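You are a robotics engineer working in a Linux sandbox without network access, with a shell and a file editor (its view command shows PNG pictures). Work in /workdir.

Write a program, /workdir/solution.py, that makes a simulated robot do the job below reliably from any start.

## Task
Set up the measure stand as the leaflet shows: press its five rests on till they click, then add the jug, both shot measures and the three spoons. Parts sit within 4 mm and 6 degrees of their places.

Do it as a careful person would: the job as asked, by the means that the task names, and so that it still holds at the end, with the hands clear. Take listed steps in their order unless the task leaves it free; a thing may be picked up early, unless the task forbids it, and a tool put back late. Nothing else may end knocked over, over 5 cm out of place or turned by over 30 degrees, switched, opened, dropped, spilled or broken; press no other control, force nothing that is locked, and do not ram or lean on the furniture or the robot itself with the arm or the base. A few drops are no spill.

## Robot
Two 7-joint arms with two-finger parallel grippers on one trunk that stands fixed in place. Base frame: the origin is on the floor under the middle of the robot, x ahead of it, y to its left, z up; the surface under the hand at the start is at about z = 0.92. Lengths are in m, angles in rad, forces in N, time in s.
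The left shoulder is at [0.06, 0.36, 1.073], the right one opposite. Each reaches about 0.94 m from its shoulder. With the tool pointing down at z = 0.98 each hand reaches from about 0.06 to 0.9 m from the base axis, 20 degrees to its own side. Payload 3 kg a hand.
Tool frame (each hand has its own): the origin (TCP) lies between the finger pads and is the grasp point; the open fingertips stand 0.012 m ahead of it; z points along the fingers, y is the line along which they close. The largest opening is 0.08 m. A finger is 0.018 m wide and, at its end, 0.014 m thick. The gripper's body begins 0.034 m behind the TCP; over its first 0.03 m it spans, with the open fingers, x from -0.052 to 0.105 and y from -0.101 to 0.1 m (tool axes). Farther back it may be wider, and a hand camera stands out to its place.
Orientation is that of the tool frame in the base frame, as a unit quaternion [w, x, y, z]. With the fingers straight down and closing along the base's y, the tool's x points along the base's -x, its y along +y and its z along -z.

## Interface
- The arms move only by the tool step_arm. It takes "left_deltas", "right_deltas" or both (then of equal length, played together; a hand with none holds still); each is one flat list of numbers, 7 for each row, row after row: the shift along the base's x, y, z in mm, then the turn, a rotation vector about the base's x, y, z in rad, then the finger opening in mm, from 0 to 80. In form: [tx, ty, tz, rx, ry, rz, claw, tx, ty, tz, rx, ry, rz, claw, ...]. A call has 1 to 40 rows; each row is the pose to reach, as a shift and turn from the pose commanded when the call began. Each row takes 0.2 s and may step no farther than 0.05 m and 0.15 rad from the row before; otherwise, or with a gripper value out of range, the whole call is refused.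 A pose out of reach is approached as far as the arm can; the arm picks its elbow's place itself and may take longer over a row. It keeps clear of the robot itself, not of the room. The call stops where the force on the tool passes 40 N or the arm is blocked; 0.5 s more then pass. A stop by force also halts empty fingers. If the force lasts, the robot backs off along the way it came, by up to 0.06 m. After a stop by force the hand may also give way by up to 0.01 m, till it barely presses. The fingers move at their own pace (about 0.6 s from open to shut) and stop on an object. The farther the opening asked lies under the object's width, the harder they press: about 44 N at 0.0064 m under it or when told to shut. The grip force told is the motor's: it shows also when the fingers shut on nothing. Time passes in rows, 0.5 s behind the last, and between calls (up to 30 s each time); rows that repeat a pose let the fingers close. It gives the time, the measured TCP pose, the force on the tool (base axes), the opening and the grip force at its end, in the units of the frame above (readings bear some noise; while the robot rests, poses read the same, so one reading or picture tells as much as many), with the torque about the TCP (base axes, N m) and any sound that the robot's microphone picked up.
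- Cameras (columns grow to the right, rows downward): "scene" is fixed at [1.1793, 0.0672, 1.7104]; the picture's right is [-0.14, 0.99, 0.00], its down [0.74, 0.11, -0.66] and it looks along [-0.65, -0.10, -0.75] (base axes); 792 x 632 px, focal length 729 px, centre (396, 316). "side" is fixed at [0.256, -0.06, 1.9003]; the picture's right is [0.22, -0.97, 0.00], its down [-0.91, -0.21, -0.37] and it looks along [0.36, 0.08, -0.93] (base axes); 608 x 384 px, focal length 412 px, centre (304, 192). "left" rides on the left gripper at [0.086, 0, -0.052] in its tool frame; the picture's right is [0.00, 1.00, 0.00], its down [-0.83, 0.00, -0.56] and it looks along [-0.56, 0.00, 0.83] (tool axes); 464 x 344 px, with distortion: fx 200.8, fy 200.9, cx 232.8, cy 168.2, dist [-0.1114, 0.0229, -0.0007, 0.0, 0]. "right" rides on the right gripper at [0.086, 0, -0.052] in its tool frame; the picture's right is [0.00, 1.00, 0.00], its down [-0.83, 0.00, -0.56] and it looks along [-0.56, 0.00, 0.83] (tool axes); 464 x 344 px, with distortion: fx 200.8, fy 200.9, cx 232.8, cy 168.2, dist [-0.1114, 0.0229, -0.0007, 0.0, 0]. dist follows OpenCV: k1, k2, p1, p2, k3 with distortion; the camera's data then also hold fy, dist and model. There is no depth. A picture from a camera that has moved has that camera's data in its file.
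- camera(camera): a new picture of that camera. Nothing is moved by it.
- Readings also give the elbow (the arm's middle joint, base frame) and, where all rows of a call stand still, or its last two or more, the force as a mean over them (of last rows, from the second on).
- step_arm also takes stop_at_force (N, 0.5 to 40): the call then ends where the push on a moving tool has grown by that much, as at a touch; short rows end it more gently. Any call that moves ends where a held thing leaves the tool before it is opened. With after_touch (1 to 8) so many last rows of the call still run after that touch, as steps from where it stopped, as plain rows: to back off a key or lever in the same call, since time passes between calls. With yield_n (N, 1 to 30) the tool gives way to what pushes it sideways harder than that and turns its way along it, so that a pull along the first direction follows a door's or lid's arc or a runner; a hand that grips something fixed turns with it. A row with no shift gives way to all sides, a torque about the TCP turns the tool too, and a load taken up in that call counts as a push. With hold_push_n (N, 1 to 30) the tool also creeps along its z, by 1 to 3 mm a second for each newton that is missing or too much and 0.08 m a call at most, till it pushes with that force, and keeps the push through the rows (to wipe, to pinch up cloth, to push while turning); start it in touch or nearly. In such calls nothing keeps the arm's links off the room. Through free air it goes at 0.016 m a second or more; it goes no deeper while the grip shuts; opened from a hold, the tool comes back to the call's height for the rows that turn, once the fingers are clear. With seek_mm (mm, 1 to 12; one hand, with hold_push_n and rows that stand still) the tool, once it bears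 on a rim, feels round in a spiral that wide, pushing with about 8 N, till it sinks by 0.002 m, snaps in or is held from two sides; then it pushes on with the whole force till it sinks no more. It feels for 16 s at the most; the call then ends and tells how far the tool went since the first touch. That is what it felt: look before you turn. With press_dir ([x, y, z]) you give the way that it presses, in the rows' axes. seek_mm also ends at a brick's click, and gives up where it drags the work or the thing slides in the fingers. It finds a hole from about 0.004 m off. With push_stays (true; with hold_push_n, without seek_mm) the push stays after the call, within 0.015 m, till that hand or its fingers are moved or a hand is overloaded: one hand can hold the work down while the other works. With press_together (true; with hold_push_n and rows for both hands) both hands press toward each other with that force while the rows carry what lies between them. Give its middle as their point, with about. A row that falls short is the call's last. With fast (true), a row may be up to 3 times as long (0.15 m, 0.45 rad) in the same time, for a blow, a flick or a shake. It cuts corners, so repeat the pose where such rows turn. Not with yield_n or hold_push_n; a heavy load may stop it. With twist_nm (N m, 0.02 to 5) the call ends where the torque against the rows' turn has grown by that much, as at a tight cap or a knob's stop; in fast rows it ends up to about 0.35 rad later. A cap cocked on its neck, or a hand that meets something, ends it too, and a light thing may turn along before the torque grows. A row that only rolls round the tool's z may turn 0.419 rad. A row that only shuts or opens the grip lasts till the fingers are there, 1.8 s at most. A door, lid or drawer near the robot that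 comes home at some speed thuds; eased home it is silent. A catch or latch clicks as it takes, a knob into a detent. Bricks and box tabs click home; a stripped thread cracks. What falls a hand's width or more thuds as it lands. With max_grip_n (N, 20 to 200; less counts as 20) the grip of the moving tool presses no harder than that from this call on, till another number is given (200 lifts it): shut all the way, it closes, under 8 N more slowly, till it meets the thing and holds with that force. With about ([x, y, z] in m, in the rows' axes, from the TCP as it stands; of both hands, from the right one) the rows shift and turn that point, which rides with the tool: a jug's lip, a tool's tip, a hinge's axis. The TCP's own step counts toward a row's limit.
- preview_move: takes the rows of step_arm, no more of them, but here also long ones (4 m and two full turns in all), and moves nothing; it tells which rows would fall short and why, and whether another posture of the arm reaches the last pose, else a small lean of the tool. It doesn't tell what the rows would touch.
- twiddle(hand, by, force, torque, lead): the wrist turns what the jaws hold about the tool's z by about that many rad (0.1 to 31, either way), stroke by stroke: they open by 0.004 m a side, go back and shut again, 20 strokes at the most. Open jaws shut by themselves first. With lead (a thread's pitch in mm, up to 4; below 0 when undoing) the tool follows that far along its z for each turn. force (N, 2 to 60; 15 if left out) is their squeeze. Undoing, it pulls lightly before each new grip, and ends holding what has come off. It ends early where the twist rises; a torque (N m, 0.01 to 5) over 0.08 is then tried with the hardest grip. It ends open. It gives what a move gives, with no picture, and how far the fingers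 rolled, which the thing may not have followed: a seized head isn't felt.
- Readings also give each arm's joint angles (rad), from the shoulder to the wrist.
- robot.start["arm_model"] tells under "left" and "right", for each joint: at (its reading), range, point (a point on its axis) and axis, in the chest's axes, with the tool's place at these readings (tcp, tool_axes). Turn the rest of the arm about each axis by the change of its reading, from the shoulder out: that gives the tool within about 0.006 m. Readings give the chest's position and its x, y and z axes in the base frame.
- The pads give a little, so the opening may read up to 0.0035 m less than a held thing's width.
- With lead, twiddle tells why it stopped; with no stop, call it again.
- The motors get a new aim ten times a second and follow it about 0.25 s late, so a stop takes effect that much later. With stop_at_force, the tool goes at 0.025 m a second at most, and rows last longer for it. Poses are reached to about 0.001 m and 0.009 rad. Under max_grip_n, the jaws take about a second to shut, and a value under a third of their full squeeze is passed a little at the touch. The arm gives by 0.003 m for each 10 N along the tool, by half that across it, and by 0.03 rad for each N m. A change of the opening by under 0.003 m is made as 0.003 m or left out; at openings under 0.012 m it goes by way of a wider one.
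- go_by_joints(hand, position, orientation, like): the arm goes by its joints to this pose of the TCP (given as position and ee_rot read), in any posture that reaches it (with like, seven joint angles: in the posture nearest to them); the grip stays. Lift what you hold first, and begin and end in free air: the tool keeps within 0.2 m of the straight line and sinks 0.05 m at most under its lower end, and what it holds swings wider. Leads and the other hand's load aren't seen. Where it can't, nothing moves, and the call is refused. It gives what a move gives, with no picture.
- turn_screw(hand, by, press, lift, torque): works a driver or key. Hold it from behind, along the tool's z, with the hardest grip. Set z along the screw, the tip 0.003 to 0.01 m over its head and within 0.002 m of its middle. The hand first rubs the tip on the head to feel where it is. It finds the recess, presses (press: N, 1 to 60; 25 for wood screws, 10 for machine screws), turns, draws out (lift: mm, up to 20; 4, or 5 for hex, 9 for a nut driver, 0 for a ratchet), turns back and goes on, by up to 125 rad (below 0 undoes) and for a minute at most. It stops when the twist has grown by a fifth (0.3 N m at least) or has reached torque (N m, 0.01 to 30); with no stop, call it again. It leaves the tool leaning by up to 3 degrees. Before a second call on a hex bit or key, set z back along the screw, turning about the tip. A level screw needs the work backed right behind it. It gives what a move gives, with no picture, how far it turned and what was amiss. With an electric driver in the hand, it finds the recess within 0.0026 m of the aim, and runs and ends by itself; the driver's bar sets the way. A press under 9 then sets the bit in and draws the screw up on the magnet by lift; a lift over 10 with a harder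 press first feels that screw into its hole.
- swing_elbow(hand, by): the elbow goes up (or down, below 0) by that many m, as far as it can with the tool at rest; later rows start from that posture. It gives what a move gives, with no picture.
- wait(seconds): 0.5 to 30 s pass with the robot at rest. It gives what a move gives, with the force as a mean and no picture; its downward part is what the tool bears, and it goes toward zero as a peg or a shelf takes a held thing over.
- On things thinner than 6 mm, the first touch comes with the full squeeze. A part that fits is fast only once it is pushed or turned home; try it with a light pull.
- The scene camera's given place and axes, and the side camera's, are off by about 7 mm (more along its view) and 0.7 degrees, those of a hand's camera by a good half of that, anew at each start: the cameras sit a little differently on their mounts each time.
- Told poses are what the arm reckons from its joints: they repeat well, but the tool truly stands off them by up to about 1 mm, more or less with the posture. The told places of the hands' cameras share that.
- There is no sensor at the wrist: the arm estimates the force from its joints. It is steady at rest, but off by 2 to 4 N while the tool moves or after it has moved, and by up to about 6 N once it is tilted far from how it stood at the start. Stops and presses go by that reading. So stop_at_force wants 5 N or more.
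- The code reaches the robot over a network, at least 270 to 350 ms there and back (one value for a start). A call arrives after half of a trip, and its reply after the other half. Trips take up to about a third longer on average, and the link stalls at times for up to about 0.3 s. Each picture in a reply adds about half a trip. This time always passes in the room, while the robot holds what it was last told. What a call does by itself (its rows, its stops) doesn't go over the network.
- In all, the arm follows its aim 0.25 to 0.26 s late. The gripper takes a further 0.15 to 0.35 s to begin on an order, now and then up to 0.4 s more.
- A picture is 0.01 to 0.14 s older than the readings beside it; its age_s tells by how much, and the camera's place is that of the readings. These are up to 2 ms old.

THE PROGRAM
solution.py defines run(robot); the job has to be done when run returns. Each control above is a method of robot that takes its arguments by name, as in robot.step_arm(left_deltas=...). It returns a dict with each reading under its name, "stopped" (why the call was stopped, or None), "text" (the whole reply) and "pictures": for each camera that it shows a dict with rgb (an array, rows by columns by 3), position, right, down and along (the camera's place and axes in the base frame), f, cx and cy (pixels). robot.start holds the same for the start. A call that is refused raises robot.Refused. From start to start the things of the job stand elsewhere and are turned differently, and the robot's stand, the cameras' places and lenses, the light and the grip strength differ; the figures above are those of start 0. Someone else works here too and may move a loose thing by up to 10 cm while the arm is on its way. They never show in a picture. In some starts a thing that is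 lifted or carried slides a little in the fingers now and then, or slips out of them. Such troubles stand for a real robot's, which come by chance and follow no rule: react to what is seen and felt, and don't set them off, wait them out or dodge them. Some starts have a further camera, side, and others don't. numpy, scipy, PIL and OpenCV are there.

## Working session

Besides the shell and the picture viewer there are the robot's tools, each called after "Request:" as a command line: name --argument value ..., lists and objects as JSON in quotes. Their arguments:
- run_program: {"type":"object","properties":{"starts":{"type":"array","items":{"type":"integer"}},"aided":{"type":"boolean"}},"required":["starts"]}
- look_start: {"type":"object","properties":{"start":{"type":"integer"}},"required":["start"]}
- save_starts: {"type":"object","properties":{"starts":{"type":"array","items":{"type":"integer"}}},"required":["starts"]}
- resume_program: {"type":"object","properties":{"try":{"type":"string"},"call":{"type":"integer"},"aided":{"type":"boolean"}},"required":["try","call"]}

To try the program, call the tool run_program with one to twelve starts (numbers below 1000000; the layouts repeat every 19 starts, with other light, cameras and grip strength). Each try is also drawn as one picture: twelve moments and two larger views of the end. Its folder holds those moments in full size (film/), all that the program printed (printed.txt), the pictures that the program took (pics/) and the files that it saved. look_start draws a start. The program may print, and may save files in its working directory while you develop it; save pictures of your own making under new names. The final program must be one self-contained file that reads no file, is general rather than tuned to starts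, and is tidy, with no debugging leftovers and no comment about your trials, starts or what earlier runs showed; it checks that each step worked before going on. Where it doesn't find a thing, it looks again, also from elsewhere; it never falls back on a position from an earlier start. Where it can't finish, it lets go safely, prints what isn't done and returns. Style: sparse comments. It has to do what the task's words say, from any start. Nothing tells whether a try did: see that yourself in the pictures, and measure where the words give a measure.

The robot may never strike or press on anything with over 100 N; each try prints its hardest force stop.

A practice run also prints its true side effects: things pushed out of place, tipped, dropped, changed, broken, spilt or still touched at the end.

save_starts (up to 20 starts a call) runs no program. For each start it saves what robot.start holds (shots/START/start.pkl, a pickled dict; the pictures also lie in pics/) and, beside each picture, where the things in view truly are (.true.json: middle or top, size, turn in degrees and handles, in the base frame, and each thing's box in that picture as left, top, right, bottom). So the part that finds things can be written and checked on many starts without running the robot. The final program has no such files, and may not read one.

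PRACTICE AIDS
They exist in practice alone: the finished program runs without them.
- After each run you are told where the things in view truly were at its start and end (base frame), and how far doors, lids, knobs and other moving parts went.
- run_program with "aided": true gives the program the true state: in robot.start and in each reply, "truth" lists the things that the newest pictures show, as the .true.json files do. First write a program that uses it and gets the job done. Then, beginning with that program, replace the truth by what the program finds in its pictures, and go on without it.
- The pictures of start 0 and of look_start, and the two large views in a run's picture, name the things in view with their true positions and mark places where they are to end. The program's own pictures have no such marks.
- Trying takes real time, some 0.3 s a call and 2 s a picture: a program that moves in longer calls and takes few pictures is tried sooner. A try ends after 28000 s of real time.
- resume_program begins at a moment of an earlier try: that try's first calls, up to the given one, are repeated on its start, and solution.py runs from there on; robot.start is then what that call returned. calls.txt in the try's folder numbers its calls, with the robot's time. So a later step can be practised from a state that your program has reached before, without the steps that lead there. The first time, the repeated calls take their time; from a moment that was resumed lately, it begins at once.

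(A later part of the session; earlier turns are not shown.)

View /workdir/runs/026_start142/film.png

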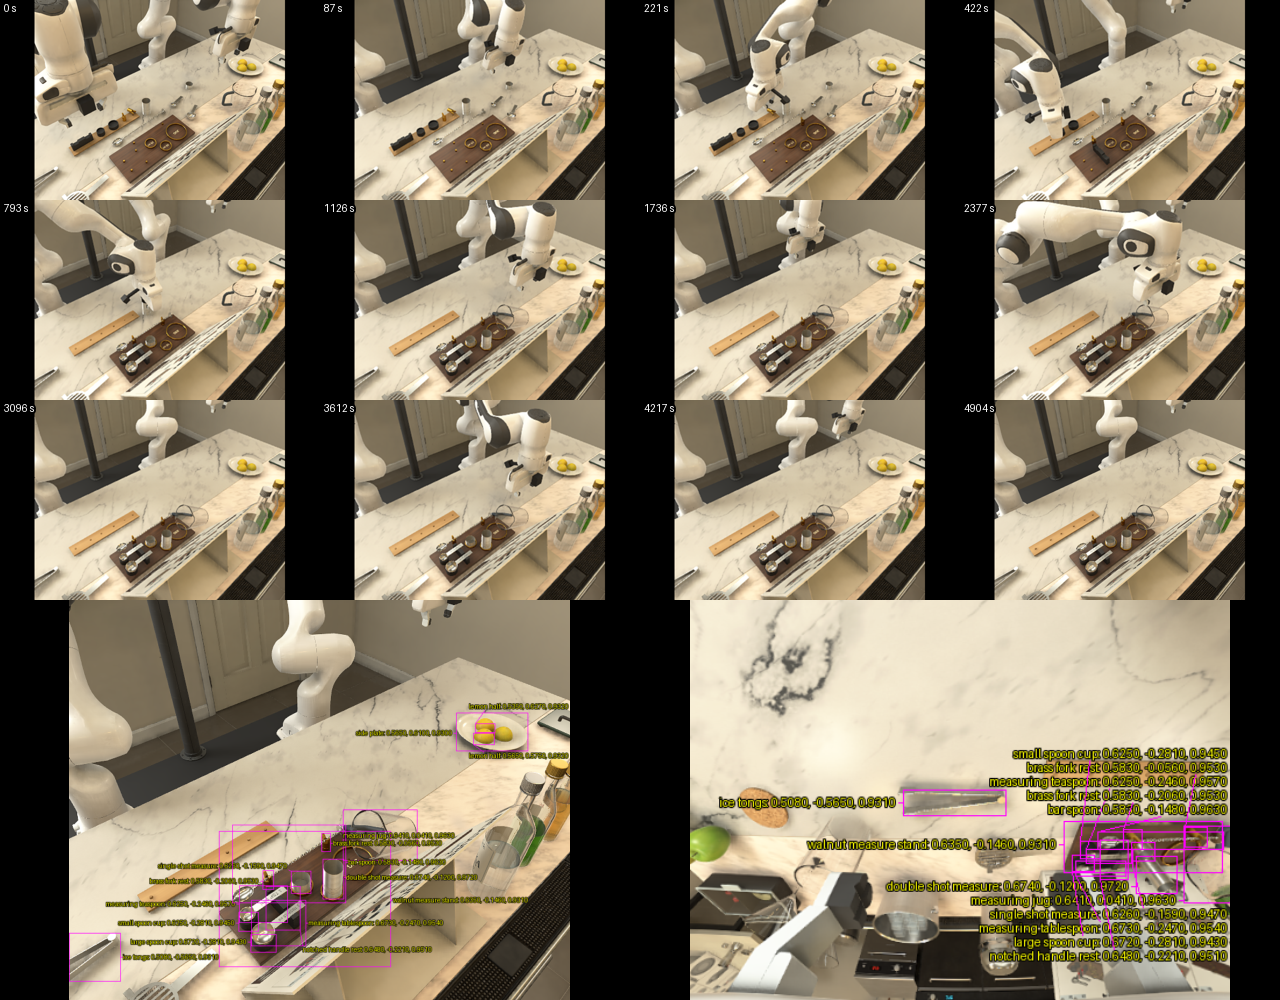

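```bash
cd /workdir && cat src/g_parts.py
```

```text
# ---------------------------------------------------------------- parts

SPOONS = ("tablespoon", "teaspoon")


@dataclasses.dataclass
class Mark:
    """A circle that shows within a window, more clearly than least, only while a part's upper (or lower) end is up."""
    ring: np.ndarray
    window: np.ndarray
    least: float
    upper: bool

    def tells_upright(self, pose, views):
        """The pose is that of the part if it were upright."""
        found = count = 0
        for view in views:
            contour = Contour(Shape([self.ring]), pose, view, 1.5)
            contour.keep(pick(view.cover([apply(pose, self.window)]), contour.uv))
            if len(contour.uv) > 3:
                gap, strength = contour.search(view, 2)
                found, count = found + (strength * np.exp(-(gap / 2) ** 2)).sum(), count + len(gap)
        return (found / (count + 10) > self.least) == self.upper


class Part:
    """One thing to put on the stand.

    symmetry is how many yaws look alike (0 for round things). lies are the turns in which it usually
    rests, the right one first, and odd_lies those that a fall may add; sides masks the directions that
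    are up in the wrong lies. It settles when let go with a lean of up to basins (degrees: the right way
    up, on a side). Its core, as a rule its first solid, is round or nearly so about the axis.
    """

    def __init__(self, name, shape, place, symmetry, grips, lies, odd_lies, sides, basins,
                 clicks=False, axis=Z, mark=None, core=None):
        self.name, self.shape, self.symmetry, self.grips = name, shape, symmetry, grips
        self.clicks, self.axis, self.mark = clicks, axis, mark
        self.place, self.sides, self.basins = shift(np.array(place) * MM), sides, np.array(basins) * DEG
        self.lies, self.odd_lies = ([self.laid(lie, shape.pivot) for lie in group] for group in (lies, odd_lies))
        self.core = core or (Shape(shape.solids[:1], shape.wires, shape.colour) if axis is Z else shape)
        self.skin = np.vstack([skin(solid, 0.005) for solid in shape.bulk])
        self.least = 0.42 if shape.colour == "glitter" else 0.5
        self.distinctness = 2 * shape.radius + 0.2 * bool(shape.colour)
        self.pose = self.last_pose = None
        self.done = self.fell = self.tamped = False
        self.seen_by, self.hunches, self.misses = [], [], []
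        self.steps = self.searches = self.slides = self.asides = self.fumbles = self.checked = 0

    def possible_lies(self):
        return self.lies + self.odd_lies * self.fell

    def laid(self, orientation, point, shape=None):
        """The part so turned, with this point over the origin and its lowest point at height 0."""
        point, corners = apply(orientation, point), apply(orientation, (shape or self.shape).corners)
        return shift(-point[0], -point[1], -corners[:, 2].min()) @ orientation

    def spins(self, symmetry=1):
        period = 2 * np.pi / symmetry
        return np.linspace(0, period, int(period * self.shape.radius / 0.005) + 1, endpoint=False)

    def yaws(self, lie):
        if abs(lie[2, 2]) < 0.9999:
            return self.spins()
        return self.spins(self.symmetry) if self.symmetry else [0.0]

    def middle(self, pose=None):
        return apply(self.pose if pose is None else pose, self.shape.middle)

    def solids(self, pose=None):
        return [apply(self.pose if pose is None else pose, solid) for solid in self.shape.bulk]

    def likenesses(self):
        return [turn(Z * yaw) for yaw in np.linspace(0, 2 * np.pi, self.symmetry or 24, endpoint=False)]

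    def astray(self, pose, stand):
        """How far a pose is from the part's place: (distance, angle). Heights are seen less well and count half."""
        places = [stand @ self.place @ likeness for likeness in self.likenesses()]
        place = min(places, key=lambda other: distance(other, pose)[1])
        angle = distance(place, pose)[1] if self.symmetry else tilt_of(inv(place) @ pose)
        return np.linalg.norm((self.middle(pose) - self.middle(place)) * [1, 1, 0.5]), angle

    def in_place(self, pose, stand, allowance=1.0):
        gone, turned = self.astray(pose, stand)
        return gone < 2.8 * MM * allowance and turned < 4.5 * DEG * allowance and not self.may_be_rolled(pose)

    def doubt(self, pose):
        """What speaks against a fallen part being where the hand has failed to find it."""
        return 0.07 * self.fell * sum(np.linalg.norm(self.middle(pose) - spot) < 0.06 for spot in self.misses)

    def may_be_rolled(self, pose):
        """A rod's roll hardly shows, and it rights itself only on the table."""
        return self.axis is Y and self.fell and pose[2, 3] > TABLE + 0.016

    def load(self, hold, width):
        """The held part and the fingers, as points in the tool frame."""
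        return np.vstack([apply(inv(hold), self.skin), finger_points(width)])

    def clear_of_palm(self, holds):
        x, y, z = np.moveaxis((self.skin[::4] - holds[:, None, :3, 3]) @ holds[:, :3, :3] / MM, -1, 0)
        return (z > np.select([np.abs(x) < 36, (x > -56) & (np.abs(y) < 22)], [-32, -43], -95)).all(1)

    def refine(self, pose, views):
        """The (agreement, pose) that fitting leads to."""
        loose = self.clicks or self.fell
        free = 15 if loose else 0.12 / self.shape.radius
        pose = fit(self.shape, pose, views, spread((free, free, 10), (5, 5, 4 if loose else 2)),
                   (7, 5, 4, 3, 2, 1.5, 1.5), self.shape.colour if self.shape.colour == "dark" else None)
        return agreement(self.shape, pose, views), pose

    def shows_in(self, view, share):
        uv = view.project(apply(self.pose, self.skin[::7]))
        return np.linalg.norm(view.pose[:3, 3] - self.middle()) < 0.25 and pick(view.clear, uv).mean() > share

    def seems_gone(self, view):
        pose = fit(self.shape, self.pose, [view], spread((0.3, 0.3, 3), (3, 3, 0.3)), (6, 4, 3, 2, 1.5))
        gone = np.linalg.norm(self.middle(pose) - self.middle())
        return self.shows_in(view, 0.45) and (agreement(self.shape, pose, [view]) < 0.25 or gone > 5 * MM)

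    def slid(self, view):
        """The held part's pose if it has slid down in the fingers or swung between them, else None."""
        def settled(pose):
            pose = fit(self.shape, pose, [view], spread(2, 1.2), (5, 4, 3, 2, 1.5),
                       self.shape.colour if self.shape.colour == "dark" else None)
            return agreement(self.shape, pose, [view]), pose

        closing, pivot = view.tool[:3, 1], apply(view.tool, Z * 0.006)
        down = unit(np.cross(closing, np.cross(closing, Z)))
        aside = np.cross(closing, down)
        slides = np.array([down * a + aside * b for a in range(-2, 5, 2) for b in range(-4, 5, 2)]) * MM
        step = min(0.004 / self.shape.radius, 0.12)
        poses = [turn(closing * angle, pivot) @ shift(down * depth) @ self.pose
                 for depth in (0, 0.007, 0.014, 0.021) for angle in np.arange(-12, 13) * step]
        unmoved = settled(self.pose)
        moved = max((settled(pose) for _, pose in sweep(self.shape, poses, [view], slides)[:5]), key=first)
        gone, turned = np.linalg.norm(self.middle(moved[1]) - self.middle()), distance(moved[1], self.pose)[1]
        if moved[0] > max(unmoved[0] + 0.12, 0.38) and (gone > 5.5 * MM or turned > 12 * DEG):
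            return moved[1]
        return None

    def polish(self, found, views):
        """Tries other leans and heights than those found."""
        lean = min(0.009 / self.shape.radius, 0.3)
        for _ in range(3):
            middle = self.middle(found[1])
            changes = [turn(axis * angle, middle) for axis in found[1][:3, :3].T for angle in (lean, -lean)]
            changes += [shift(Z * 0.004), shift(-Z * 0.003), np.eye(4)]
            other = max((self.refine(change @ found[1], views) for change in changes), key=first)
            gain, found = other[0] - found[0], max(found, other, key=first)
            if gain < 0.02:
                break
        return found

    def around(self, spot, views, ground, radius, close=False):
        """The best (agreement, pose) near a spot, in any lie and yaw."""
        levels, starts = ground.levels(spot, 0.024, 0.022), []
        slides = disc(radius, max(2 * MM, radius / 8), levels - levels[0])
        for lie in self.possible_lies():
            poses = [shift(*spot[:2], TABLE + levels[0]) @ turn(Z * yaw) @ lie for yaw in self.yaws(lie)]
            starts += sweep(self.shape, poses, views, slides)[:1 + 2 * close]
        best = max(starts, key=first)[0]
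        found = max((self.refine(pose, views) for score, pose in starts if score >= min(0.6 * best, best)), key=first)
        if self.clicks and (close or 0.3 < found[0] < 0.7):
            found = self.polish(found, views)
        return found if ground.height(self.middle(found[1])) < 0.028 else (0, found[1])

    def tumbled(self, guess, views, space, radius):
        """The best (agreement, pose) near a guess, for a part that may lie on other things any way up."""
        core, along = self.core, guess[:3, :3] @ self.axis
        ways = directions(min(0.01 / core.radius, 0.4))
        if self.shape.colour == "dark":
            ways = ways[ways[:, 2] > 0]
        if self.axis is not Z:
            ways = ways[(np.abs(ways[:, 2]) < 0.028 / core.radius) & (ways @ along > np.cos(0.06 / core.radius))]
        turns = [self.laid(swing(along, way) @ guess, core.middle, core) for way in ways]
        starts = []
        for tile in apply(guess, core.middle) + disc(radius, 0.021):
            levels = space.levels(tile, core.radius, 0.05)
            poses = [shift(*tile[:2], TABLE + levels[0]) @ pose for pose in turns]
            starts += sweep(core, poses, views, disc(0.012, 0.003, levels - levels[0]))[:2]
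        found = []
        for _, pose in sorted(starts, key=first, reverse=True)[:14]:
            pose = fit(core, pose, views, spread(15, 4), (6, 4, 3, 2))
            if self.symmetry:
                spins = {2: self.spins(), 1: np.array([0, 0.5, -0.5]), 0: np.arange(12) * np.pi / 6}[self.axis.argmax()]
                spun = [pose @ turn(self.axis * angle, core.middle) for angle in spins]
                pose = sweep(self.shape, spun, views, disc(0.002, 0.002, (-0.002, 0, 0.002)))[0][1]
            found.append(self.refine(pose, views))
        return max((self.polish(one, views) for one in sorted(found, key=first)[-3:]), key=first)

    def locate(self, views, ground, space):
        """The best (agreement, pose) close to where the part is thought to be."""
        found = self.refine(self.pose, views)
        if self.axis is Y:
            found = self.end_for_end(found, views)
        if found[0] < 0.75 or self.clicks:
            found = max(found, self.around(apply(self.pose, self.shape.pivot), views, ground, 0.012, True), key=first)
        if found[0] < 0.7 and self.fell:
            found = max(found, self.tumbled(found[1], views, space, 0), key=first)
        if self.fell and self.odd_lies:
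            found = self.right_way_round(found, views, ground, space)
        return self.on_its_rim(found, ground)

    def end_for_end(self, found, views):
        """A rod fits nearly as well reversed or shifted along itself."""
        twins = [found[1], found[1] @ turn(Z * np.pi, self.shape.middle)]
        starts = sweep(self.shape, twins, views, np.outer(np.arange(-0.03, 0.031, 0.003), found[1][:3, 1]))
        return max(found, *(self.refine(pose, views) for _, pose in starts), key=first)

    def face_down(self, pose):
        return self.name in SPOONS and pose[2, 2] < -0.9

    def on_its_rim(self, found, ground):
        """Levels a spoon that lies face down on the ground. Its dome mirrors that and shows little outline."""
        score, pose = found
        rim = apply(pose, self.shape.pivot)
        floor = TABLE + ground.height(rim)
        if not self.face_down(pose) or abs(rim[2] - floor) > 6 * MM:
            return found
        pose = turn(pose[:3, 1] * np.arctan(pose[2, 0] / pose[2, 2]), rim) @ pose
        return score + 0.12, shift(Z * (floor - apply(pose, self.core.corners)[:, 2].min())) @ pose

    def right_way_round(self, found, views, ground, space):
        """Decides between a pose and its upturned twin, whose outline is much the same."""
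        def plausibility(one):
            points = apply(one[1], self.core.corners)
            floating, sunk = space.room(points, 1), -ground.room(points, 0)
            return one[0] - 0.2 * (ramp(floating, 0.004, 0.012) + ramp(sunk, 0.004, 0.012))

        upturn = turn(Y * np.pi, self.shape.pivot if self.symmetry else self.shape.middle)
        twins = [found, self.refine(found[1] @ upturn, views)]
        if self.mark and abs(found[1][2, 2]) > 0.8:
            over, upright = sorted(twins, key=lambda one: one[1][2, 2])
            height = ground.room(apply(upright[1], self.core.corners), 0)
            if self.name in SPOONS and abs(height) < 5 * MM:
                return upright
            return upright if height > -7 * MM and self.mark.tells_upright(upright[1], views) else over
        return max(twins, key=plausibility if self.symmetry else lambda one: one[1][:3, 2] @ self.pose[:3, 2])

    def sightings(self, views, ground):
        """Where in the views the part may be, as (agreement, pose)."""
        if self.clicks:
            score = cv2.GaussianBlur(colour_map(views, self.shape.colour, TABLE + 0.02), (0, 0), 2.5)
            seeds, radius = peaks(score * (ground.heights < 0.028), 0.028, 0.4, 8), 0.022
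        else:
            score = np.max([outline_map(self.shape, lie, views) for lie in self.possible_lies()], 0)
            if self.shape.colour == "glitter":
                score *= cv2.GaussianBlur(colour_map(views, "glitter", TABLE + 0.01), (0, 0), 3)
            seeds, radius = peaks(score * ground.open, 0.02, 0.06, 6), 0.006
        found = [self.around(seed, nearest_views(views, seed), ground, radius) for seed in seeds]
        return [self.on_its_rim(one, ground) for one in found]


def nearest_views(views, point, count=3):
    """The views that show this point best."""
    def cost(view):
        near = point + np.vstack([circle(20, 0, n=6), circle(20, 30, n=6)])
        return np.linalg.norm(view.pose[:3, 3] - point) + 1 - pick(view.clear, view.project(near)).mean()

    return sorted(views, key=cost)[:count]


class Grips:
    """A family of tool poses in a part's frame, with their costs (sizes in mm and degrees).

    Each seat is a point, the way in and the line of closing; the pads' deepest corner goes past
    the point by the bite. Only exact grips hold a part well enough to put it in its place. The
    fingers come from straight above, to the grip itself or to one that is shifted by the lead.
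    """

    def __init__(self, seats, width, opening, bites, pitches, rolls=(0,), cost=0.0, exact=True, lead=(0, 0, 0)):
        self.width, self.opening, self.exact, self.lead = width * MM, opening * MM, exact, np.array(lead) * MM
        frames = []
        for point, way_in, closing in seats:
            frames.append(shift(np.array(point) * MM))
            frames[-1][:3, :3] = np.c_[np.cross(closing, way_in), closing, way_in]
        holds, costs = [], []
        for (rank, bite), pitch, roll, flip in itertools.product(enumerate(bites), pitches, rolls, (0, np.pi)):
            tip = 12 * np.cos(pitch * DEG) + 9 * abs(np.sin(pitch * DEG))
            holds.append(turn(X * roll * DEG) @ shift(Z * (bite - tip) * MM) @ turn(Y * pitch * DEG) @ turn(Z * flip))
            costs.append(cost + 0.8 * rank + (roll / 12) ** 2 + abs(pitch) / 60)
        self.poses = (np.array(frames)[:, None] @ np.array(holds)).reshape(-1, 4, 4)
        self.costs = np.tile(costs, len(frames))


def both_ways(*angles):
    return sorted({sign * angle for angle in angles for sign in (1, -1)}, key=abs)


def round_grips(up, diameter, height, bites):
    """Grips from the upper end of a round part; up is the vertical in the part's frame."""
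    lines = [turn(Z * (np.arctan2(up[1], up[0]) + a * DEG))[:3, 1] for a in np.arange(0, 180, 7.5)]
    seats = [((0, 0, height), -Z, line) if up[2] > 0 else ((0, 0, 0), Z, line) for line in lines]
    return [Grips(seats[::2], diameter, diameter + spare, bites, both_ways(0, 12, 24), cost=cost, exact=up[2] > 0)
            for spare, cost in ((13, 0), (7, 1))] + [
        Grips(seats, diameter, diameter + 11, (min(bites[0], 15),), both_ways(30, 35, 42), exact=False),
        Grips(seats[::2], diameter, diameter + 11, (11, 8), both_ways(0, 20), both_ways(14, 24), 3, False)]


def loose_grips(up, points, closing, width, bites, rolls=(0,), cost=0):
    """Grips from above along this line of closing, for a part that lies any way up."""
    seats = [(point, unit(np.cross(closing, np.cross(closing, up))), closing) for point in points]
    return [Grips(seats, width, width + spare, bites, both_ways(0, 10, 20, 26, 31, 36), rolls, cost + tight, False)
            for spare, tight in ((12, 0), (6, 1))]


def lying_grips(up, diameter, heights):
    """Across a round part that lies on its side."""
    across = turn(Z * np.arctan2(up[1], up[0]))[:3, 1]
    return loose_grips(up, [(0, 0, height) for height in heights], across, diameter, (6.3, 5, 3.7))


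def fork_grips(up):
    return [Grips([((0, 0, 37.9), -Z, Y)], 5.8, 18, (11,), both_ways(0, 10, 20))] + lying_grips(up, 16.9, (15, 22, 8))


def cup_grips(diameter, height, bites):
    """A short cup that lies on its side may also be taken by its two ends."""
    def grips(up):
        found = round_grips(up, diameter, height, bites) + lying_grips(up, diameter, (height / 2, height - 7))
        if abs(up[2]) < 0.5 and height < 60:
            found += loose_grips(up, [(0, 0, height / 2)], Z, height, (6.3, 3.7), cost=3)
        return found

    return grips


def handle_rest_grips(up):
    side, along = Y * np.sign(up[1] + 1e-9), (0, 9, -9, 18, -18, 30, -30)
    flat = [(7 * side + (x, 0, 17), -side, Z) for x in along[:5]]
    boss = [(away * side + (0, 0, 33.9), -Z, -np.cross(side, Z)) for away in (9.7, 11.5)]
    return [Grips([((0, 0, 33.9), -Z, Y)], 14, 26, (17, 14), both_ways(0, 10, 20)),
            Grips(flat, 33.9, 46, (12, 8, 5), both_ways(0, 12, 24), exact=False),
            Grips(flat, 33.9, 41, (12, 8, 5), both_ways(0, 12, 24), both_ways(0, 11), cost=1, exact=False),
            Grips(boss, 28, 33, (5.2,), (62, 67, 72), exact=False),
            *loose_grips(up, [(x, 0, 15) for x in along], Y, 14, (0, -5), both_ways(0, 15))]


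def spoon_grips(radius, depth):
    """The handle by its edges, or by its faces if it lies on edge; a spoon that lies face down also by its dome."""
    def grips(up):
        handle = [(0, radius + along, depth - 0.7) for along in (12.5, 17, 22, 32, 42, 52, 62)]
        dome = [((0, 0, depth - 1.8), Z, turn(Z * a * DEG)[:3, 0]) for a in (0, 20, -20)]
        found = [Grips([(point, -Z, X) for point in handle[:3]], 14.6, 23, (8, 6.3, 4.6),
                       both_ways(0, 6, 12), both_ways(0, 5, 8, 11, 14, 17))]
        found += loose_grips(up, handle, X, 14.6, (8, 5), both_ways(0, 15))
        if abs(up[0]) > 0.25:
            top = unit(up * (X + Z))
            faces = [(point, -top, np.cross(Y, top)) for point in handle]
            found += [Grips(faces, 1.4, opening, (4, 1, -2), both_ways(0, 15), both_ways(0, 15, 22, 30), cost, False)
                      for opening, cost in ((24, 0), (17, 1))]
        if up[2] < -0.9:
            found += [Grips(dome, 2 * radius, 2 * radius + spare, (0,), (0,), cost=cost, exact=False)
                      for spare, cost in ((11, 3), (6, 4))]
            found.append(Grips([(point, Z, X) for point in handle[3:]], 14.6, 26, (8, 6, 4.5, 3.3),
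                               both_ways(40, 47), cost=-2, exact=False))
        return found

    return grips


def bar_spoon_grips(up):
    """The shaft; to roll it over, the disc at its end."""
    top = unit(up * (X + Z))
    found = [Grips([((0, along, 0), -Z, X)], 3.6, 18, (7, 5), both_ways(0, 8), both_ways(0, 12), abs(along) / 20)
             for along in (5, -20, 30)]
    found += [Grips([((0, along, 0), -top, np.cross(Y, top))], 3.6, 18, (7, 4.5), (0,), both_ways(0, 15),
                    abs(along) / 15, False) for along in (5, -20, 30, -45, 60)]
    end = ((0, 135.8, 0) + top * 12.8, -top, Y)
    return found + [Grips([end], 2, 14, (8.5,), both_ways(15, 28, 35), cost=2, exact=False)]


def jug_grips(up):
    """Pinches of the wall's fourteen flats, clear of the handle and the spout; a lying jug also by its handle."""
    wall = [turn(Z * flat * np.pi / 7) @ shift(47.2, 0, 108) @ turn(Y * 6.5 * DEG)
            for flat in (-2, -1, 0, 1, 2, 5, 6, 7, 8, 9)]
    seats = [(w[:3, 3], -w[:3, 2], w[:3, 0]) for w in wall]
    found = [Grips(seats[1:-1], 2.5, 20, (24,), both_ways(0, 12), lead=Z * 26)]
    if up[2] < 0.95:
        found.append(Grips(seats, 2.5, 30, (24, 20), both_ways(0, 14, 22, 28), exact=False, lead=Z * 32))
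    if up[2] < 0.5:
        found += loose_grips(up, [(0, 74, 99), (0, 70, 27.4)], Z, 11.8, (8, 5), cost=2)
    return found


def make_parts():
    """The parts in the leaflet's order."""
    upright, side, over = np.eye(4), turn(X * np.pi / 2), turn(Y * np.pi)
    toppled = [turn(X * 83.1 * DEG) @ turn(Z * roll * DEG) for roll in (115, -115)]

    def fork(peg):
        lies = [upright] + [side @ turn(Z * roll * DEG) for roll in (0, 45, 90, 135)]
        return Part("fork rest", fork_shape(), (*peg, STAND_TOP), 2, fork_grips, lies, [], X + Y, (4, 15), True)

    def cup(name, peg, radius, height, bites):
        return Part(name, cup_shape(radius, height), (*peg, STAND_TOP), 0, cup_grips(2 * radius, height, bites),
                    [upright, turn(X * 22 * DEG), side], [over], X + Y, (35, 10), True,
                    mark=Mark(circle(3.3, height), circle(radius - 2.2, height), 0.17, False))

    def spoon(name, peg, radius, depth, length, height, dip):
        shape = spoon_shape(radius, depth, length)
        dome = shape.pivot + (shape.pivot - shape.solids[0]) * (1 - 2 / radius)
        on_edge = [turn(-X * 0.65 * dip * DEG) @ turn(Y * roll * DEG) for roll in (71, -71)]
        return Part(name, shape, (*peg, height), 1, spoon_grips(radius, depth), [turn(-X * dip * DEG)],
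                    [over, *on_edge], Z, (88, 0), mark=Mark(circle(radius - 0.3, depth), dome, 0.44, True))

    def measure(name, height, bites, basins, floor, upper):
        return Part(name, measure_shape(height), (*RINGS[name][:2], STAND_TOP), 0, cup_grips(36.7, height, bites),
                    [upright], [side], X + Y, basins, mark=Mark(circle(17.6, floor), circle(16.1, height), 0.17, upper))

    return [
        fork(PEGS[0]),
        fork(PEGS[1]),
        Part("handle rest", handle_rest_shape(), (14, -75, STAND_TOP), 2, handle_rest_grips,
             [upright, side], [over], Y, (4, 55), True, X),
        cup("small cup", PEGS[5], 16.4, 21, (16, 12, 9)),
        cup("large cup", PEGS[4], 21.4, 18, (13.5, 10.5, 8)),
        spoon("tablespoon", PEGS[4], 19.9, 21, 89.8, 23.3, 12.4),
        spoon("teaspoon", PEGS[5], 13.9, 14, 83.8, 30.2, 9.1),
        Part("bar spoon", bar_spoon_shape(), (-52, -0.5, 40.1), 1, bar_spoon_grips,
             [turn(X * 1.4 * DEG)], [], X + Z, (88, 0), axis=Y),
        measure("single measure", 26.3, (15, 12), (30, 20), 1, True),
        measure("double measure", 76.3, (26, 18), (8, 45), 51.8, False),
        Part("jug", jug_shape(), (*RINGS["jug"][:2], STAND_TOP), 1, jug_grips, [upright], toppled, X + Y + Z, (10, 0),
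             core=Shape([circle(51, 108)], [loop(circle(48.6, 108), Z, -1)], "dark", [circle(38, 0)])),
    ]
```

```bash
cd /workdir && cat src/h_plan.py src/i_bench.py
```

```text
# ---------------------------------------------------------------- planning

@dataclasses.dataclass
class Plan:
    """A hold is the tool's pose in the part's frame. The part is let go at the goal and settles at
    the outcome; with no goal it is only shoved there. The lead is a shift of the tool in its own frame."""
    cost: float
    part: Part
    arm: Arm
    hold: np.ndarray
    width: float
    opening: float
    goal: np.ndarray
    outcome: np.ndarray
    final: bool = False
    on_top: bool = False
    lead: tuple = (0, 0, 0)


def cheapest(plans):
    return sorted(plans, key=lambda plan: plan.cost)


class Planner:
    """Finds ways to bring a part nearer to its place, among the things in a space.

    arms are (arm, penalty) pairs; nothing is put down near the points to avoid.
    """

    def __init__(self, space, stand, board, arms, avoid=()):
        self.space, self.stand, self.board, self.arms, self.avoid = space, stand, board, arms, avoid

    def hindrance(self, arm, poses, gaps, steepest):
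        """What speaks against each of these tool poses; infinite where it cannot be taken."""
        lean, twist = tilt_of(poses @ DOWN), np.abs(arm.twist(poses))
        cost = 2 * lean + twist / 4 + 4 * np.maximum(twist - 2.2, 0) + 12 * np.maximum(arm.stretch(poses) - 0.88, 0)
        cost += 15 * np.maximum(0.42 - arm.elbow_room(poses), 0)
        cost[~arm.reaches(poses) | (lean > steepest * DEG) | (twist > 2.7) | (arm.elbow_room(poses) < 0.34)] = np.inf
        cost[self.space.room(arm.wrist(poses)[:, None], 25) < 0.075] = np.inf
        failures = sum((np.linalg.norm((poses - bad)[:, :3, 3], axis=1) < 0.012)
                       & (np.linalg.norm((poses - bad)[:, :3, :3], axis=(1, 2)) < 0.3) for bad in arm.shunned)
        cost += np.where(failures < 3, 1.5 * failures, np.inf)
        fingers = np.vstack([finger_points(gap) for gap in gaps])
        for points, steps in ((fingers, ((2, 1.6, 1), (1, 1.4, 2), (0, 1.2, 3), (0, 0, np.inf))),
                              (BODY, ((4, 5, 1), (2, 3, np.inf)))):
            doubtful = np.flatnonzero(np.isfinite(cost))
            for margin, room, penalty in steps:
                if len(doubtful):
                    doubtful = doubtful[self.space.room_at(poses[doubtful], points, margin) < room * MM]
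                    cost[doubtful] += penalty
        return cost

    def holds(self, part, pose, families):
        """Those of these grips that can be taken, as plans without a goal, best first."""
        found = []
        for grips, (arm, penalty) in itertools.product(families, self.arms):
            costs = np.max([self.hindrance(arm, pose @ shift(lead) @ grips.poses, (grips.width, grips.opening), 60)
                            for lead in {(0, 0, 0), tuple(grips.lead)}], 0) + grips.costs + penalty
            free = np.flatnonzero(costs < np.inf)
            found += [Plan(costs[i], part, arm, grips.poses[i], grips.width, grips.opening, None, pose,
                           lead=grips.lead @ grips.poses[i][:3, :3])
                      for i in free[part.clear_of_palm(grips.poses[free])]]
        return cheapest(found)

    def picks(self, part, pose, exact=False):
        return self.holds(part, pose, [grips for grips in part.grips(pose[2, :3]) if grips.exact or not exact])

    def tamps(self, part, pose):
        """Ways to bring the fingertips just over a rest's top."""
        top = (0, 0, part.shape.corners[:, 2].max() / MM)
        return self.holds(part, pose, [Grips([(top, -Z, X)], 14, 14, (-5,), (0,))])

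    def best_goals(self, picks, goals_for, steepest, final):
        """The best plan for each of the best few outcomes; on the table, one for each spot and sixth of a turn."""
        found, wanted = {}, 1 if final else 5
        for plan in picks[:600]:
            if len(found) >= wanted and plan.cost > cheapest(found.values())[wanted - 1].cost:
                break
            for goals, outcomes, extra in goals_for(plan.hold):
                hindrance = self.hindrance(plan.arm, goals @ plan.hold, (plan.width, plan.opening), steepest)
                costs = plan.cost + extra + hindrance
                for i in np.flatnonzero(costs < np.inf):
                    kind = 0 if final else i // 4
                    if kind not in found or costs[i] < found[kind].cost:
                        found[kind] = dataclasses.replace(plan, cost=costs[i], goal=goals[i],
                                                          outcome=outcomes[i], final=final)
        return cheapest(found.values())

    def finals(self, part, pose):
        """Transfers straight to the part's place; a spoon rights itself there if it is let go a little rolled."""
        places = self.stand @ part.place @ np.array(part.likenesses())

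        def goals_for(hold):
            for roll in both_ways(0, 7 * DEG * (part.name in SPOONS)):
                goals = places @ turn(Y * roll, part.shape.pivot)
                yield goals, places, np.abs(yaw_of(goals @ hold @ DOWN)) / 2 + 5 * abs(roll)

        picks = [] if part.may_be_rolled(pose) else self.picks(part, pose, True)
        return self.best_goals(picks, goals_for, 22 if part.clicks else 35, True)

    def free_spots(self, part, pose):
        """Roomy spots on the table near the part, which both hands reach if possible."""
        free = cv2.distanceTransform((self.space.heights == 0).astype(np.uint8), cv2.DIST_L2, 5) * CELL
        grid = np.array([(x, y, 0) for x in np.arange(-0.36, -0.1, 0.02) for y in np.arange(-0.3, 0.45, 0.02)])
        spots = apply(self.stand, grid)
        room = np.minimum(free[cell(spots)], grid[:, 0] - FRONT_EDGE) - min(part.shape.radius, 0.1)
        cost = np.linalg.norm(spots - part.middle(pose), axis=1) * 6 + np.maximum(0.09 - room, 0) * 60
        for arm, _ in self.arms:
            reach = np.linalg.norm((spots - arm.shoulder)[:, :2], axis=1)
            cost += np.maximum(reach - 0.68, 0) * 20 + np.maximum(0.4 - reach, 0) * 30
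        for point in self.avoid:
            cost += np.maximum(0.2 - np.linalg.norm(spots - point, axis=1), 0) * 60
        cost[room < 0.02] = np.inf
        chosen = []
        for i in np.argsort(cost):
            if cost[i] < np.inf and len(chosen) < 4 and all(np.linalg.norm(spots[i] - s) > 0.07 for s in chosen):
                chosen.append(spots[i])
        return chosen

    def to_table(self, part, pose, picks, up, basin):
        """Transfers to a free spot, where the part settles with this direction of it up."""
        spots = self.free_spots(part, pose)
        if not spots:
            return []
        level = swing(pose[:3, :3] @ up, Z) @ pose
        leans = np.unique(np.minimum(np.array([0, 0.5, 0.85, 1]) * basin, np.arccos(np.clip(up @ pose[2, :3], -1, 1))))
        yaws = wrap(np.arange(24) * np.pi / 12)
        places = np.array([shift(spot) @ turn(Z * yaw) for spot in spots for yaw in yaws])
        extra = np.array([rank + abs(yaw) / 3 for rank in range(len(spots)) for yaw in yaws])
        outcomes = places @ part.laid(level, part.shape.middle)

        def goals_for(hold):
            axis = unit(np.cross((level @ hold)[:3, 2], -Z))
            options = []
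            for lean in leans:
                rest = part.laid(turn(axis * lean) @ level, part.shape.middle)
                tool, tilt = rest @ hold, tilt_of(rest @ hold @ DOWN)
                drop = max(0.004 - apply(tool, BODY)[:, 2].min(), 0)
                if tilt < 74 * DEG and drop < 0.001 + 0.025 * (lean > 1):
                    options.append((2 * tilt + 5 * lean ** 2 + 100 * drop, lean, drop, shift(Z * drop) @ rest))
            for _, lean, drop, rest in sorted(options, key=first)[:2]:
                yield places @ rest, outcomes, extra + 5 * lean ** 2 + 100 * drop

        return self.best_goals(picks, goals_for, 75, False)

    def stand_ups(self, part, pose, picks=None):
        return self.to_table(part, pose, picks or self.picks(part, pose), part.lies[0][2, :3], part.basins[0])

    def lay_downs(self, part, pose, picks=None):
        """Transfers to a free spot that leave a part which is not upright on its nearest side."""
        if pose[2, 2] > 0.8:
            return []
        ups = [pose[2, :3] * part.sides]
        if np.linalg.norm(ups[0]) < 0.3:
            ups = [way * part.sides for way in (X, -X, Y, -Y, -Z) if way @ part.sides]
        picks = picks or self.picks(part, pose)
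        return cheapest(plan for up in ups for plan in self.to_table(part, pose, picks, unit(up), part.basins[1]))

    def perches(self, part, pose):
        """Transfers that lay a face-down spoon over a peg of the parts board, so that its handle juts out."""
        if not part.face_down(pose) or self.board is None:
            return []
        goals = np.array([self.board @ shift(0.003, y * MM, BOARD_TOP * MM) @ turn(Z * yaw * DEG) @ part.odd_lies[0]
                          for y in BOARD_PEGS for yaw in (90, 75, 105, 60)])
        elsewhere = np.linalg.norm((goals - pose)[:, :3, 3], axis=1) > 0.01
        goals = goals[elsewhere & (self.space.room_at(goals, part.skin, 2) > -5 * MM)]
        return self.best_goals(self.picks(part, pose), lambda hold: [(goals, goals, 0)], 40, False)

    def moves(self, part, pose, picks=None):
        """Transfers to a free spot, however the part comes to lie there."""
        picks = picks or self.picks(part, pose)
        return (self.stand_ups(part, pose, picks) or self.lay_downs(part, pose, picks)
                or self.to_table(part, pose, picks, pose[2, :3], 0))

    def escapes(self, part, pose, angles, rough=False):
        """Those of these directions that bring the part clear of what it lies against, as (cost, way, outcome)."""
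        points = apply(pose, part.skin)
        points[:, 2] += max(TABLE - points[:, 2].min(), 0)
        for way in (turn(Z * angle)[:3, 0] for angle in angles):
            outcome = shift(way * 0.02) @ pose
            caught = [np.mean(self.space.room((points + way * d)[:, None], 0) < -0.003)
                      for d in (0, 0.006, 0.015, 0.025)]
            if rough:
                yield 10 * max(caught) + np.random.uniform(0, 2), way, outcome
            elif max(caught) <= caught[0]:
                yield from ((plan.cost, way, outcome) for plan in self.picks(part, outcome)[:1])

    def shoves(self, part, pose, rough=False):
        """Pushes with one of the fingers, which straddle the part; rough ones merely stir it."""
        found, points, middle = [], apply(pose, part.skin), part.middle(pose)
        top = max(points[:, 2].max(), TABLE + np.ptp(points[:, 2]))
        angles = [angle for angle in np.arange(24) * np.pi / 12 if np.ptp(points @ turn(Z * angle)[:3, 0]) < 0.072]
        for prospect, way, outcome in self.escapes(part, pose, angles, rough):
            along, angle = (points - middle) @ way, np.arctan2(way[1], way[0])
            opening = np.ptp(along) + 0.008
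            for (arm, penalty), aside, flip in itertools.product(self.arms, (0, 0.006, -0.006), (1, -1)):
                centre = middle + way * (along.min() + along.max()) / 2 + np.cross(Z, way) * aside
                path = np.array([tool_pose(centre + way * d, angle + flip * np.pi / 2) for d in np.arange(5) * 0.006])
                room = min(self.space.room_at(path[:1] if rough else path, finger_points(opening), 1).min() - 0.003,
                           self.space.room_at(path, BODY, 3).min() - 0.004)
                start = shift(-Z * room) @ path[0]
                overlap = top - (start[2, 3] - 0.012)
                if overlap > 0.004 and arm.reaches(start) and abs(arm.twist(start)) < 2.5:
                    cost = penalty + abs(arm.twist(start)) / 4 + 50 * abs(aside) + 60 * opening
                    cost -= 200 * min(overlap, 0.01)
                    found.append(Plan(prospect + cost, part, arm, inv(pose) @ start, opening, opening, None, outcome))
        return cheapest(found)

    def drags(self, part, pose):
        """Pulls with one fingertip pressed on the part, or into its bowl."""
        found, points, spot = [], apply(pose, part.skin), apply(pose, part.shape.pivot)
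        spot[2] = points[np.linalg.norm((points - spot)[:, :2], axis=1) < 0.012, 2].max()
        angles = np.arange(12) * np.pi / 6
        lines = [turn(Z * angle)[:3, 0] @ pose[:3, :3] for angle in angles]
        seats = [(apply(inv(pose), spot) / MM + 27 * line, -pose[2, :3], line) for line in lines]
        plans = self.holds(part, pose, [Grips(seats, 40, 40, (3,), both_ways(0, 18, 32))])[:20]
        for (prospect, _, outcome), plan in itertools.product(self.escapes(part, pose, angles if plans else []), plans):
            cost = plan.cost + prospect + self.hindrance(plan.arm, outcome[None] @ plan.hold, (plan.opening,), 60)[0]
            if cost < np.inf:
                hold = shift(pose[2, :3] * 0.008) @ plan.hold
                found.append(dataclasses.replace(plan, cost=cost, hold=hold, outcome=outcome, on_top=True))
        return cheapest(found)

    def stirs(self, part, pose):
        return self.shoves(part, pose, True)

    def advances(self, part, pose):
        """The most direct step that is known to lead on, if there is one."""
        for plan in self.finals(part, pose):
            return [plan]
        for step, onward in ((self.stand_ups, self.finals), (self.lay_downs, self.stand_ups),
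                             (self.perches, self.stand_ups)):
            for plan in step(part, pose)[:14]:
                if onward(part, plan.outcome):
                    return [plan]
        return []


# ---------------------------------------------------------------- looking

CLOSE_SIGHTS = np.array([(0.04, 0.045, 0.075), (0.04, -0.045, 0.075), (-0.03, 0, 0.075)])
STAND_SIGHTS = [tool_pose((-0.07, 0, 0.15), yaw) for yaw in (-1.3, 0, 1.3)] + [
    tool_pose((-0.03, 0.07, 0.11), 0, -0.35), tool_pose((-0.03, -0.05, 0.12), 0, 0, -0.3)]


class Bench:
    """What is known of the counter, and the moves and looks that keep it up to date."""

    def __init__(self, robot):
        self.rig = Rig(robot)
        self.arms = list(self.rig.arms.values())
        self.parts = make_parts()
        self.anchor = self.stand = self.board = None
        self.stand_lost, self.moves = False, 0

    def known(self, *without):
        return [part for part in self.parts if part not in without and part.pose is not None]

    def furniture(self, stand=STAND_BULK, board=BOARD.bulk):
        placed = ((self.stand, stand), (self.board, board))
        return [apply(pose, solid) for pose, solids in placed if pose is not None for solid in solids]

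    def solids(self, *without):
        return [solid for part in self.known(*without) for solid in part.solids()]

    def ground(self):
        return Space(self.anchor, self.furniture(STAND_BULK[:1], BOARD.solids))

    def space(self, *without):
        return Space(self.anchor, self.furniture() + self.solids(*without))

    def headroom(self):
        """The space for looking round: a part that has gone missing may stand anywhere."""
        missing = [part for part in self.parts if part.last_pose is not None or part.searches]
        tops = [part.shape.corners[:, 2].max() / MM for part in missing]
        ghosts = [apply(self.anchor, box((-900, 900), (-900, 900), (STAND_TOP + top,))) for top in tops]
        return Space(self.anchor, self.furniture() + self.solids() + ghosts)

    def travel(self, arm, goal, space, opening=0.08, load=None):
        way = space.route(arm, arm.pose, goal, load)
        stopped = distance(arm.pose, way[0])[0] > 2 * MM and arm.move(way[0], speed=0.025)["stopped"]
        if not stopped:
            arm.opening = opening
            stopped = arm.move(*way[1:], way[-1], goal)["stopped"]
        gone, turned = distance(arm.pose, goal)
        if stopped or gone > 0.01 or turned > 0.1:
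            raise Trouble(stopped or f"the {arm.hand} arm fell short")

    def park(self, arm):
        if distance(arm.pose, arm.parking)[0] < 0.03:
            return
        if self.anchor is None:
            arm.move(arm.parking)
        else:
            self.travel(arm, arm.parking, self.headroom())

    def get_ready(self, arm, limit=1.4):
        """Parks the other arm; unwinds this one if its upper arm has rolled over."""
        self.park(next(other for other in self.arms if other is not arm))
        if abs(arm.reading("joint angles")[2]) > limit:
            self.park(arm)
            arm.unwind()

    def views_from(self, arm, poses):
        self.get_ready(arm)
        space, views = self.headroom(), []
        for pose in poses:
            try:
                self.travel(arm, space.above(pose), space)
            except Trouble as trouble:
                print(f"On the way to a viewpoint: {trouble}")
            views.append(self.rig.look(arm.hand))
        return views

    def vantage(self, arm, point, sights, lean=0.0):
        """Tool poses at these offsets from a point, leant as far as the arm's reach asks; or None."""
        space, bearing = self.headroom(), np.arctan2(*(point - arm.shoulder)[1::-1])
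        for yaw, pitch in ((0, lean), (0, 0), (bearing, -0.2), (bearing, -0.4), (bearing, -0.6), (bearing, 0.3)):
            frame = shift(point) @ turn(Z * yaw) @ turn(Y * pitch)
            poses = [space.above(frame @ shift(sight) @ DOWN) for sight in sights]
            if arm.reaches(np.array(poses)).all():
                return poses
        return None

    def close_views(self, arm, point, scale):
        poses = self.vantage(arm, point, CLOSE_SIGHTS * scale + np.array([-0.086, 0, 0.052]) * (scale - 1))
        return self.views_from(arm, poses) if poses else []

    def unhidden(self, views, part):
        """The views less what taller parts in front of this one cover."""
        top = apply(part.pose, part.shape.corners)[:, 2].max()
        taller = [solid for solid in self.solids(part) if solid[:, 2].max() > top + 0.012]

        def nearer(eye):
            return [s for s in taller if np.linalg.norm(s.mean(0) - eye) < np.linalg.norm(part.middle() - eye)]

        views = [view.without(nearer(view.pose[:3, 3])) for view in views]
        return self.unexplained(views, part) if part.fell else views

    def unexplained(self, views, part):
        """The views less the edges of the stand, the board and the other parts."""
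        outlines = [(STAND, self.stand), (BOARD, self.board), *((one.shape, one.pose) for one in self.known(part))]
        outlines = [(shape, pose) for shape, pose in outlines if pose is not None]
        return [view.without([], outlines, None if part.shape.colour == "brass" else "brass") for view in views]

    def nearest_arm(self, point):
        return min(self.arms, key=lambda arm: np.linalg.norm(point - arm.shoulder + Y * 0.05))

    def stand_views(self, arm):
        poses = [self.stand @ shift(Y * 0.03 * arm.side) @ sight for sight in STAND_SIGHTS]
        for pose in poses:
            while arm.stretch(pose) > 0.93:
                pose[:2, 3] += 0.01 * unit(arm.shoulder - pose[:3, 3])[:2]
        return self.views_from(arm, poses)

    def find_stand(self, arm, calibrate=False):
        self.get_ready(arm)
        for x, y in ((0.55, 0.08 * arm.side), (0.55, -0.1 * arm.side), (0.45, 0), (0.6, 0.2 * arm.side)):
            overview, settled = tool_pose([x, y, 1.18], 0, 0.1), self.anchor is not None
            if settled:
                views = self.views_from(arm, [overview])
            else:
                arm.move(overview)
                views = [self.rig.look(arm.hand)]
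            rough = find_slab(STAND, "walnut", views)
            if rough is None:
                continue
            self.move_stand(rough)
            self.anchor = self.anchor if settled else rough
            views += self.stand_views(arm)
            score, stand = fit_stand(rough, [view.without(self.solids()) for view in views], calibrate)
            if score > (0.6 if calibrate else 0.4):
                self.move_stand(stand)
                self.anchor, self.stand_lost = self.anchor if settled else stand, False
                return
            if calibrate:
                self.rig.mounts[arm.hand] = np.eye(4)
            self.anchor = self.anchor if settled else None
        raise Trouble("the stand is not to be seen")

    def move_stand(self, stand):
        for part in self.parts:
            if part.done:
                part.pose = stand @ inv(self.stand) @ part.pose
        self.stand = stand

    def follow_stand(self, views):
        """Refits the stand, which slides easily; tells whether it is still there."""
        views = [view.without(self.solids()) for view in views]
        stand = fit(STAND, self.stand, views, spread((0.15, 0.15, 0.7), (2, 2, 0.7)), (7, 5, 3, 2, 1.5, 1.5), "dark")
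        self.stand_lost = agreement(STAND, stand, views) < 0.35
        if not self.stand_lost:
            self.move_stand(stand)
        return not self.stand_lost

    def follow_board(self, views):
        """Refits the parts board, which slides at a touch."""
        if self.board is not None:
            views, board = [view.without(self.solids()) for view in views], self.board.copy()
            board[2, 3] = self.stand[2, 3]
            slides = np.outer(np.arange(-0.021, 0.022, 0.003), board[:3, 0])
            board = sweep(BOARD_FACE, [board @ turn(Z * yaw * DEG) for yaw in range(-6, 7, 2)], views, slides)[0][1]
            board = fit(BOARD_FACE, board, views, spread((0.01, 0.01, 1.5), (3, 3, 0.01)), (6, 4, 3, 2), "beech")
            if agreement(BOARD_FACE, board, views) > 0.35:
                self.board = board

    def survey(self, spots):
        """Views of these spots from high up."""
        views = []
        for arm in sorted(self.arms, key=lambda arm: -distance(arm.pose, arm.parking)[0]):
            poses = [self.vantage(arm, spot, [(0.02, 0, 0.19)], 0.15)
                     for spot in spots if self.nearest_arm(spot) is arm]
            poses, tour = [pose[0] for pose in poses if pose], [arm.pose]
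            while poses:
                tour.append(poses.pop(int(np.argmin([distance(tour[-1], pose)[0] for pose in poses]))))
            if tour[1:]:
                views += self.views_from(arm, tour[1:])
        return views

    def overlaps(self, part, pose):
        """Whether a part at this pose would lie in something else."""
        return np.mean(self.space(part).room(apply(pose, part.skin)[:, None], 0) < -4 * MM) > 0.35

    def search(self, views, sure):
        """Gives missing parts the poses that fit the views best; those under sure get a close look."""
        ground, sightings = self.ground(), {}
        missing = [part for part in self.parts if part.pose is None and views]
        for part in missing:
            if part.name not in sightings:
                sightings[part.name] = part.sightings(self.unexplained(views, part) if part.fell else views, ground)
        ranked = [(score + part.distinctness, score, part, pose)
                  for part in missing for score, pose in sightings[part.name]]
        for _, score, part, pose in sorted(ranked, key=first, reverse=True):
            if part.pose is None and score > 0.25 and not self.overlaps(part, pose):
                if score < sure:
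                    self.consider(part, pose)
                else:
                    part.pose = pose

    def spots(self, rows, start=-0.29):
        return [apply(self.anchor, [x, y, 0]) for x in rows for y in np.arange(start, 0.64, 0.14)]

    def take_stock(self):
        views = self.survey(self.spots((-0.19, 0.03)))
        self.board = find_slab(BOARD, "beech", views)
        self.search(views, 0.45)

    def rummage(self, part, spot):
        """Looks for a fallen part any way up, also on top of other things."""
        views = self.unexplained(self.close_views(self.nearest_arm(spot), spot + Z * 0.02, 1.3), part)
        if views:
            guess = shift(spot - part.middle(part.last_pose)) @ part.last_pose
            score, pose = part.tumbled(guess, views, self.space(), 0.05)
            if score > 0.3:
                self.consider(part, pose, anywhere=True)

    def find_missing(self, part):
        """Looks round where the part was last, then over the whole counter."""
        if part.last_pose is not None:
            spot = np.array([*part.middle(part.last_pose)[:2], TABLE])
            part.fell |= self.on_stand(spot) or part.searches > 0
            spot[:2] += np.random.uniform(-0.03, 0.03, 2) * min(part.searches, 1)
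            self.search(self.survey(list(spot + circle(65, 0, n=4))), 1)
            if part.pose is None and part.fell:
                self.rummage(part, spot)
        if part.pose is None and (part.misses or not part.hunches):
            views = self.survey(self.spots((-0.33, -0.17, 0), np.random.uniform(-0.5, -0.36)))
            if self.follow_stand(views):
                self.search(views, 1)
        if part.pose is None and part.hunches:
            part.pose = max(part.hunches, key=first)[1]
        elif part.pose is None:
            part.searches, part.misses = part.searches + 1, []
        part.hunches = []

    def lose(self, part):
        part.last_pose, part.pose, part.seen_by, part.done = part.pose, None, [], False

    def on_stand(self, point):
        return bool(np.abs(apply(inv(self.stand), point)[:2] / (0.1, 0.2)).max() < 1)

    def scrutinize(self, part, arm):
        """Looks at a part from close by: (agreement, pose, views)."""
        scale = np.clip(part.shape.radius / 0.045, 1, 1.6) if part.shape.radius > 0.06 else 1.1
        views = self.close_views(arm, part.middle(), scale)
        if not views:
            return 0, part.pose, views
        if self.on_stand(part.middle()):
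            self.follow_stand(views)
        ground = self.ground()
        score, pose = part.locate(self.unhidden(views, part), ground, self.space(part))
        middle = part.middle(pose)
        possible = ground.height(middle) < 0.028 if part.clicks else ground.open[cell(middle)]
        dark_on_dark = part.fell and part.shape.colour == "black" and self.on_stand(middle)
        return (score + 0.12 * dark_on_dark) * possible - part.doubt(pose), pose, views

    def accept(self, part, pose, arm, views):
        part.pose, part.seen_by, part.checked = pose, [*part.seen_by, arm], self.moves
        part.last_pose, part.searches, part.hunches = None, 0, []
        if part.clicks:
            self.follow_board(views)

    def examine(self, part, arm):
        """Finds a part's exact pose; it counts as missing if it is not there."""
        score, pose, views = self.scrutinize(part, arm)
        if score < part.least:
            return self.lose(part)
        self.accept(part, pose, arm, views)
        self.follow_neighbours(part, views)

    def consider(self, part, pose, anywhere=False):
        """Checks a sighting of a missing part. For one that fell, a middling match is only kept in mind."""
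        part.pose, arm = pose, self.nearest_arm(part.middle(pose))
        score, pose, views = self.scrutinize(part, arm)
        part.pose = None
        if score >= part.least and (anywhere or not self.overlaps(part, pose)):
            if part.fell and score < part.least + 0.2:
                part.hunches.append((score, pose))
            else:
                self.accept(part, pose, arm, views)

    def follow_neighbours(self, part, views):
        for other in self.known(part):
            if other.done and other.clicks:
                continue
            showing = [view for view in self.unhidden(views, other) if other.shows_in(view, 0.7)]
            if len(showing) > 1 and other.done:
                self.recheck(other, showing, 0.2, 2.2)
            elif len(showing) > 1:
                score, pose = other.refine(other.pose, showing)
                if score > other.least and not other.seen_by:
                    other.pose = pose
                elif score < 0.15:
                    self.lose(other)

    def recheck(self, part, views, least, allowance):
        """Takes a placed part up again if it no longer seems to be in its place."""
        if part.checked < self.moves:
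            score, pose = part.refine(part.pose, views)
            if score < least or not part.in_place(pose, self.stand, allowance):
                part.done, part.seen_by = False, []
```

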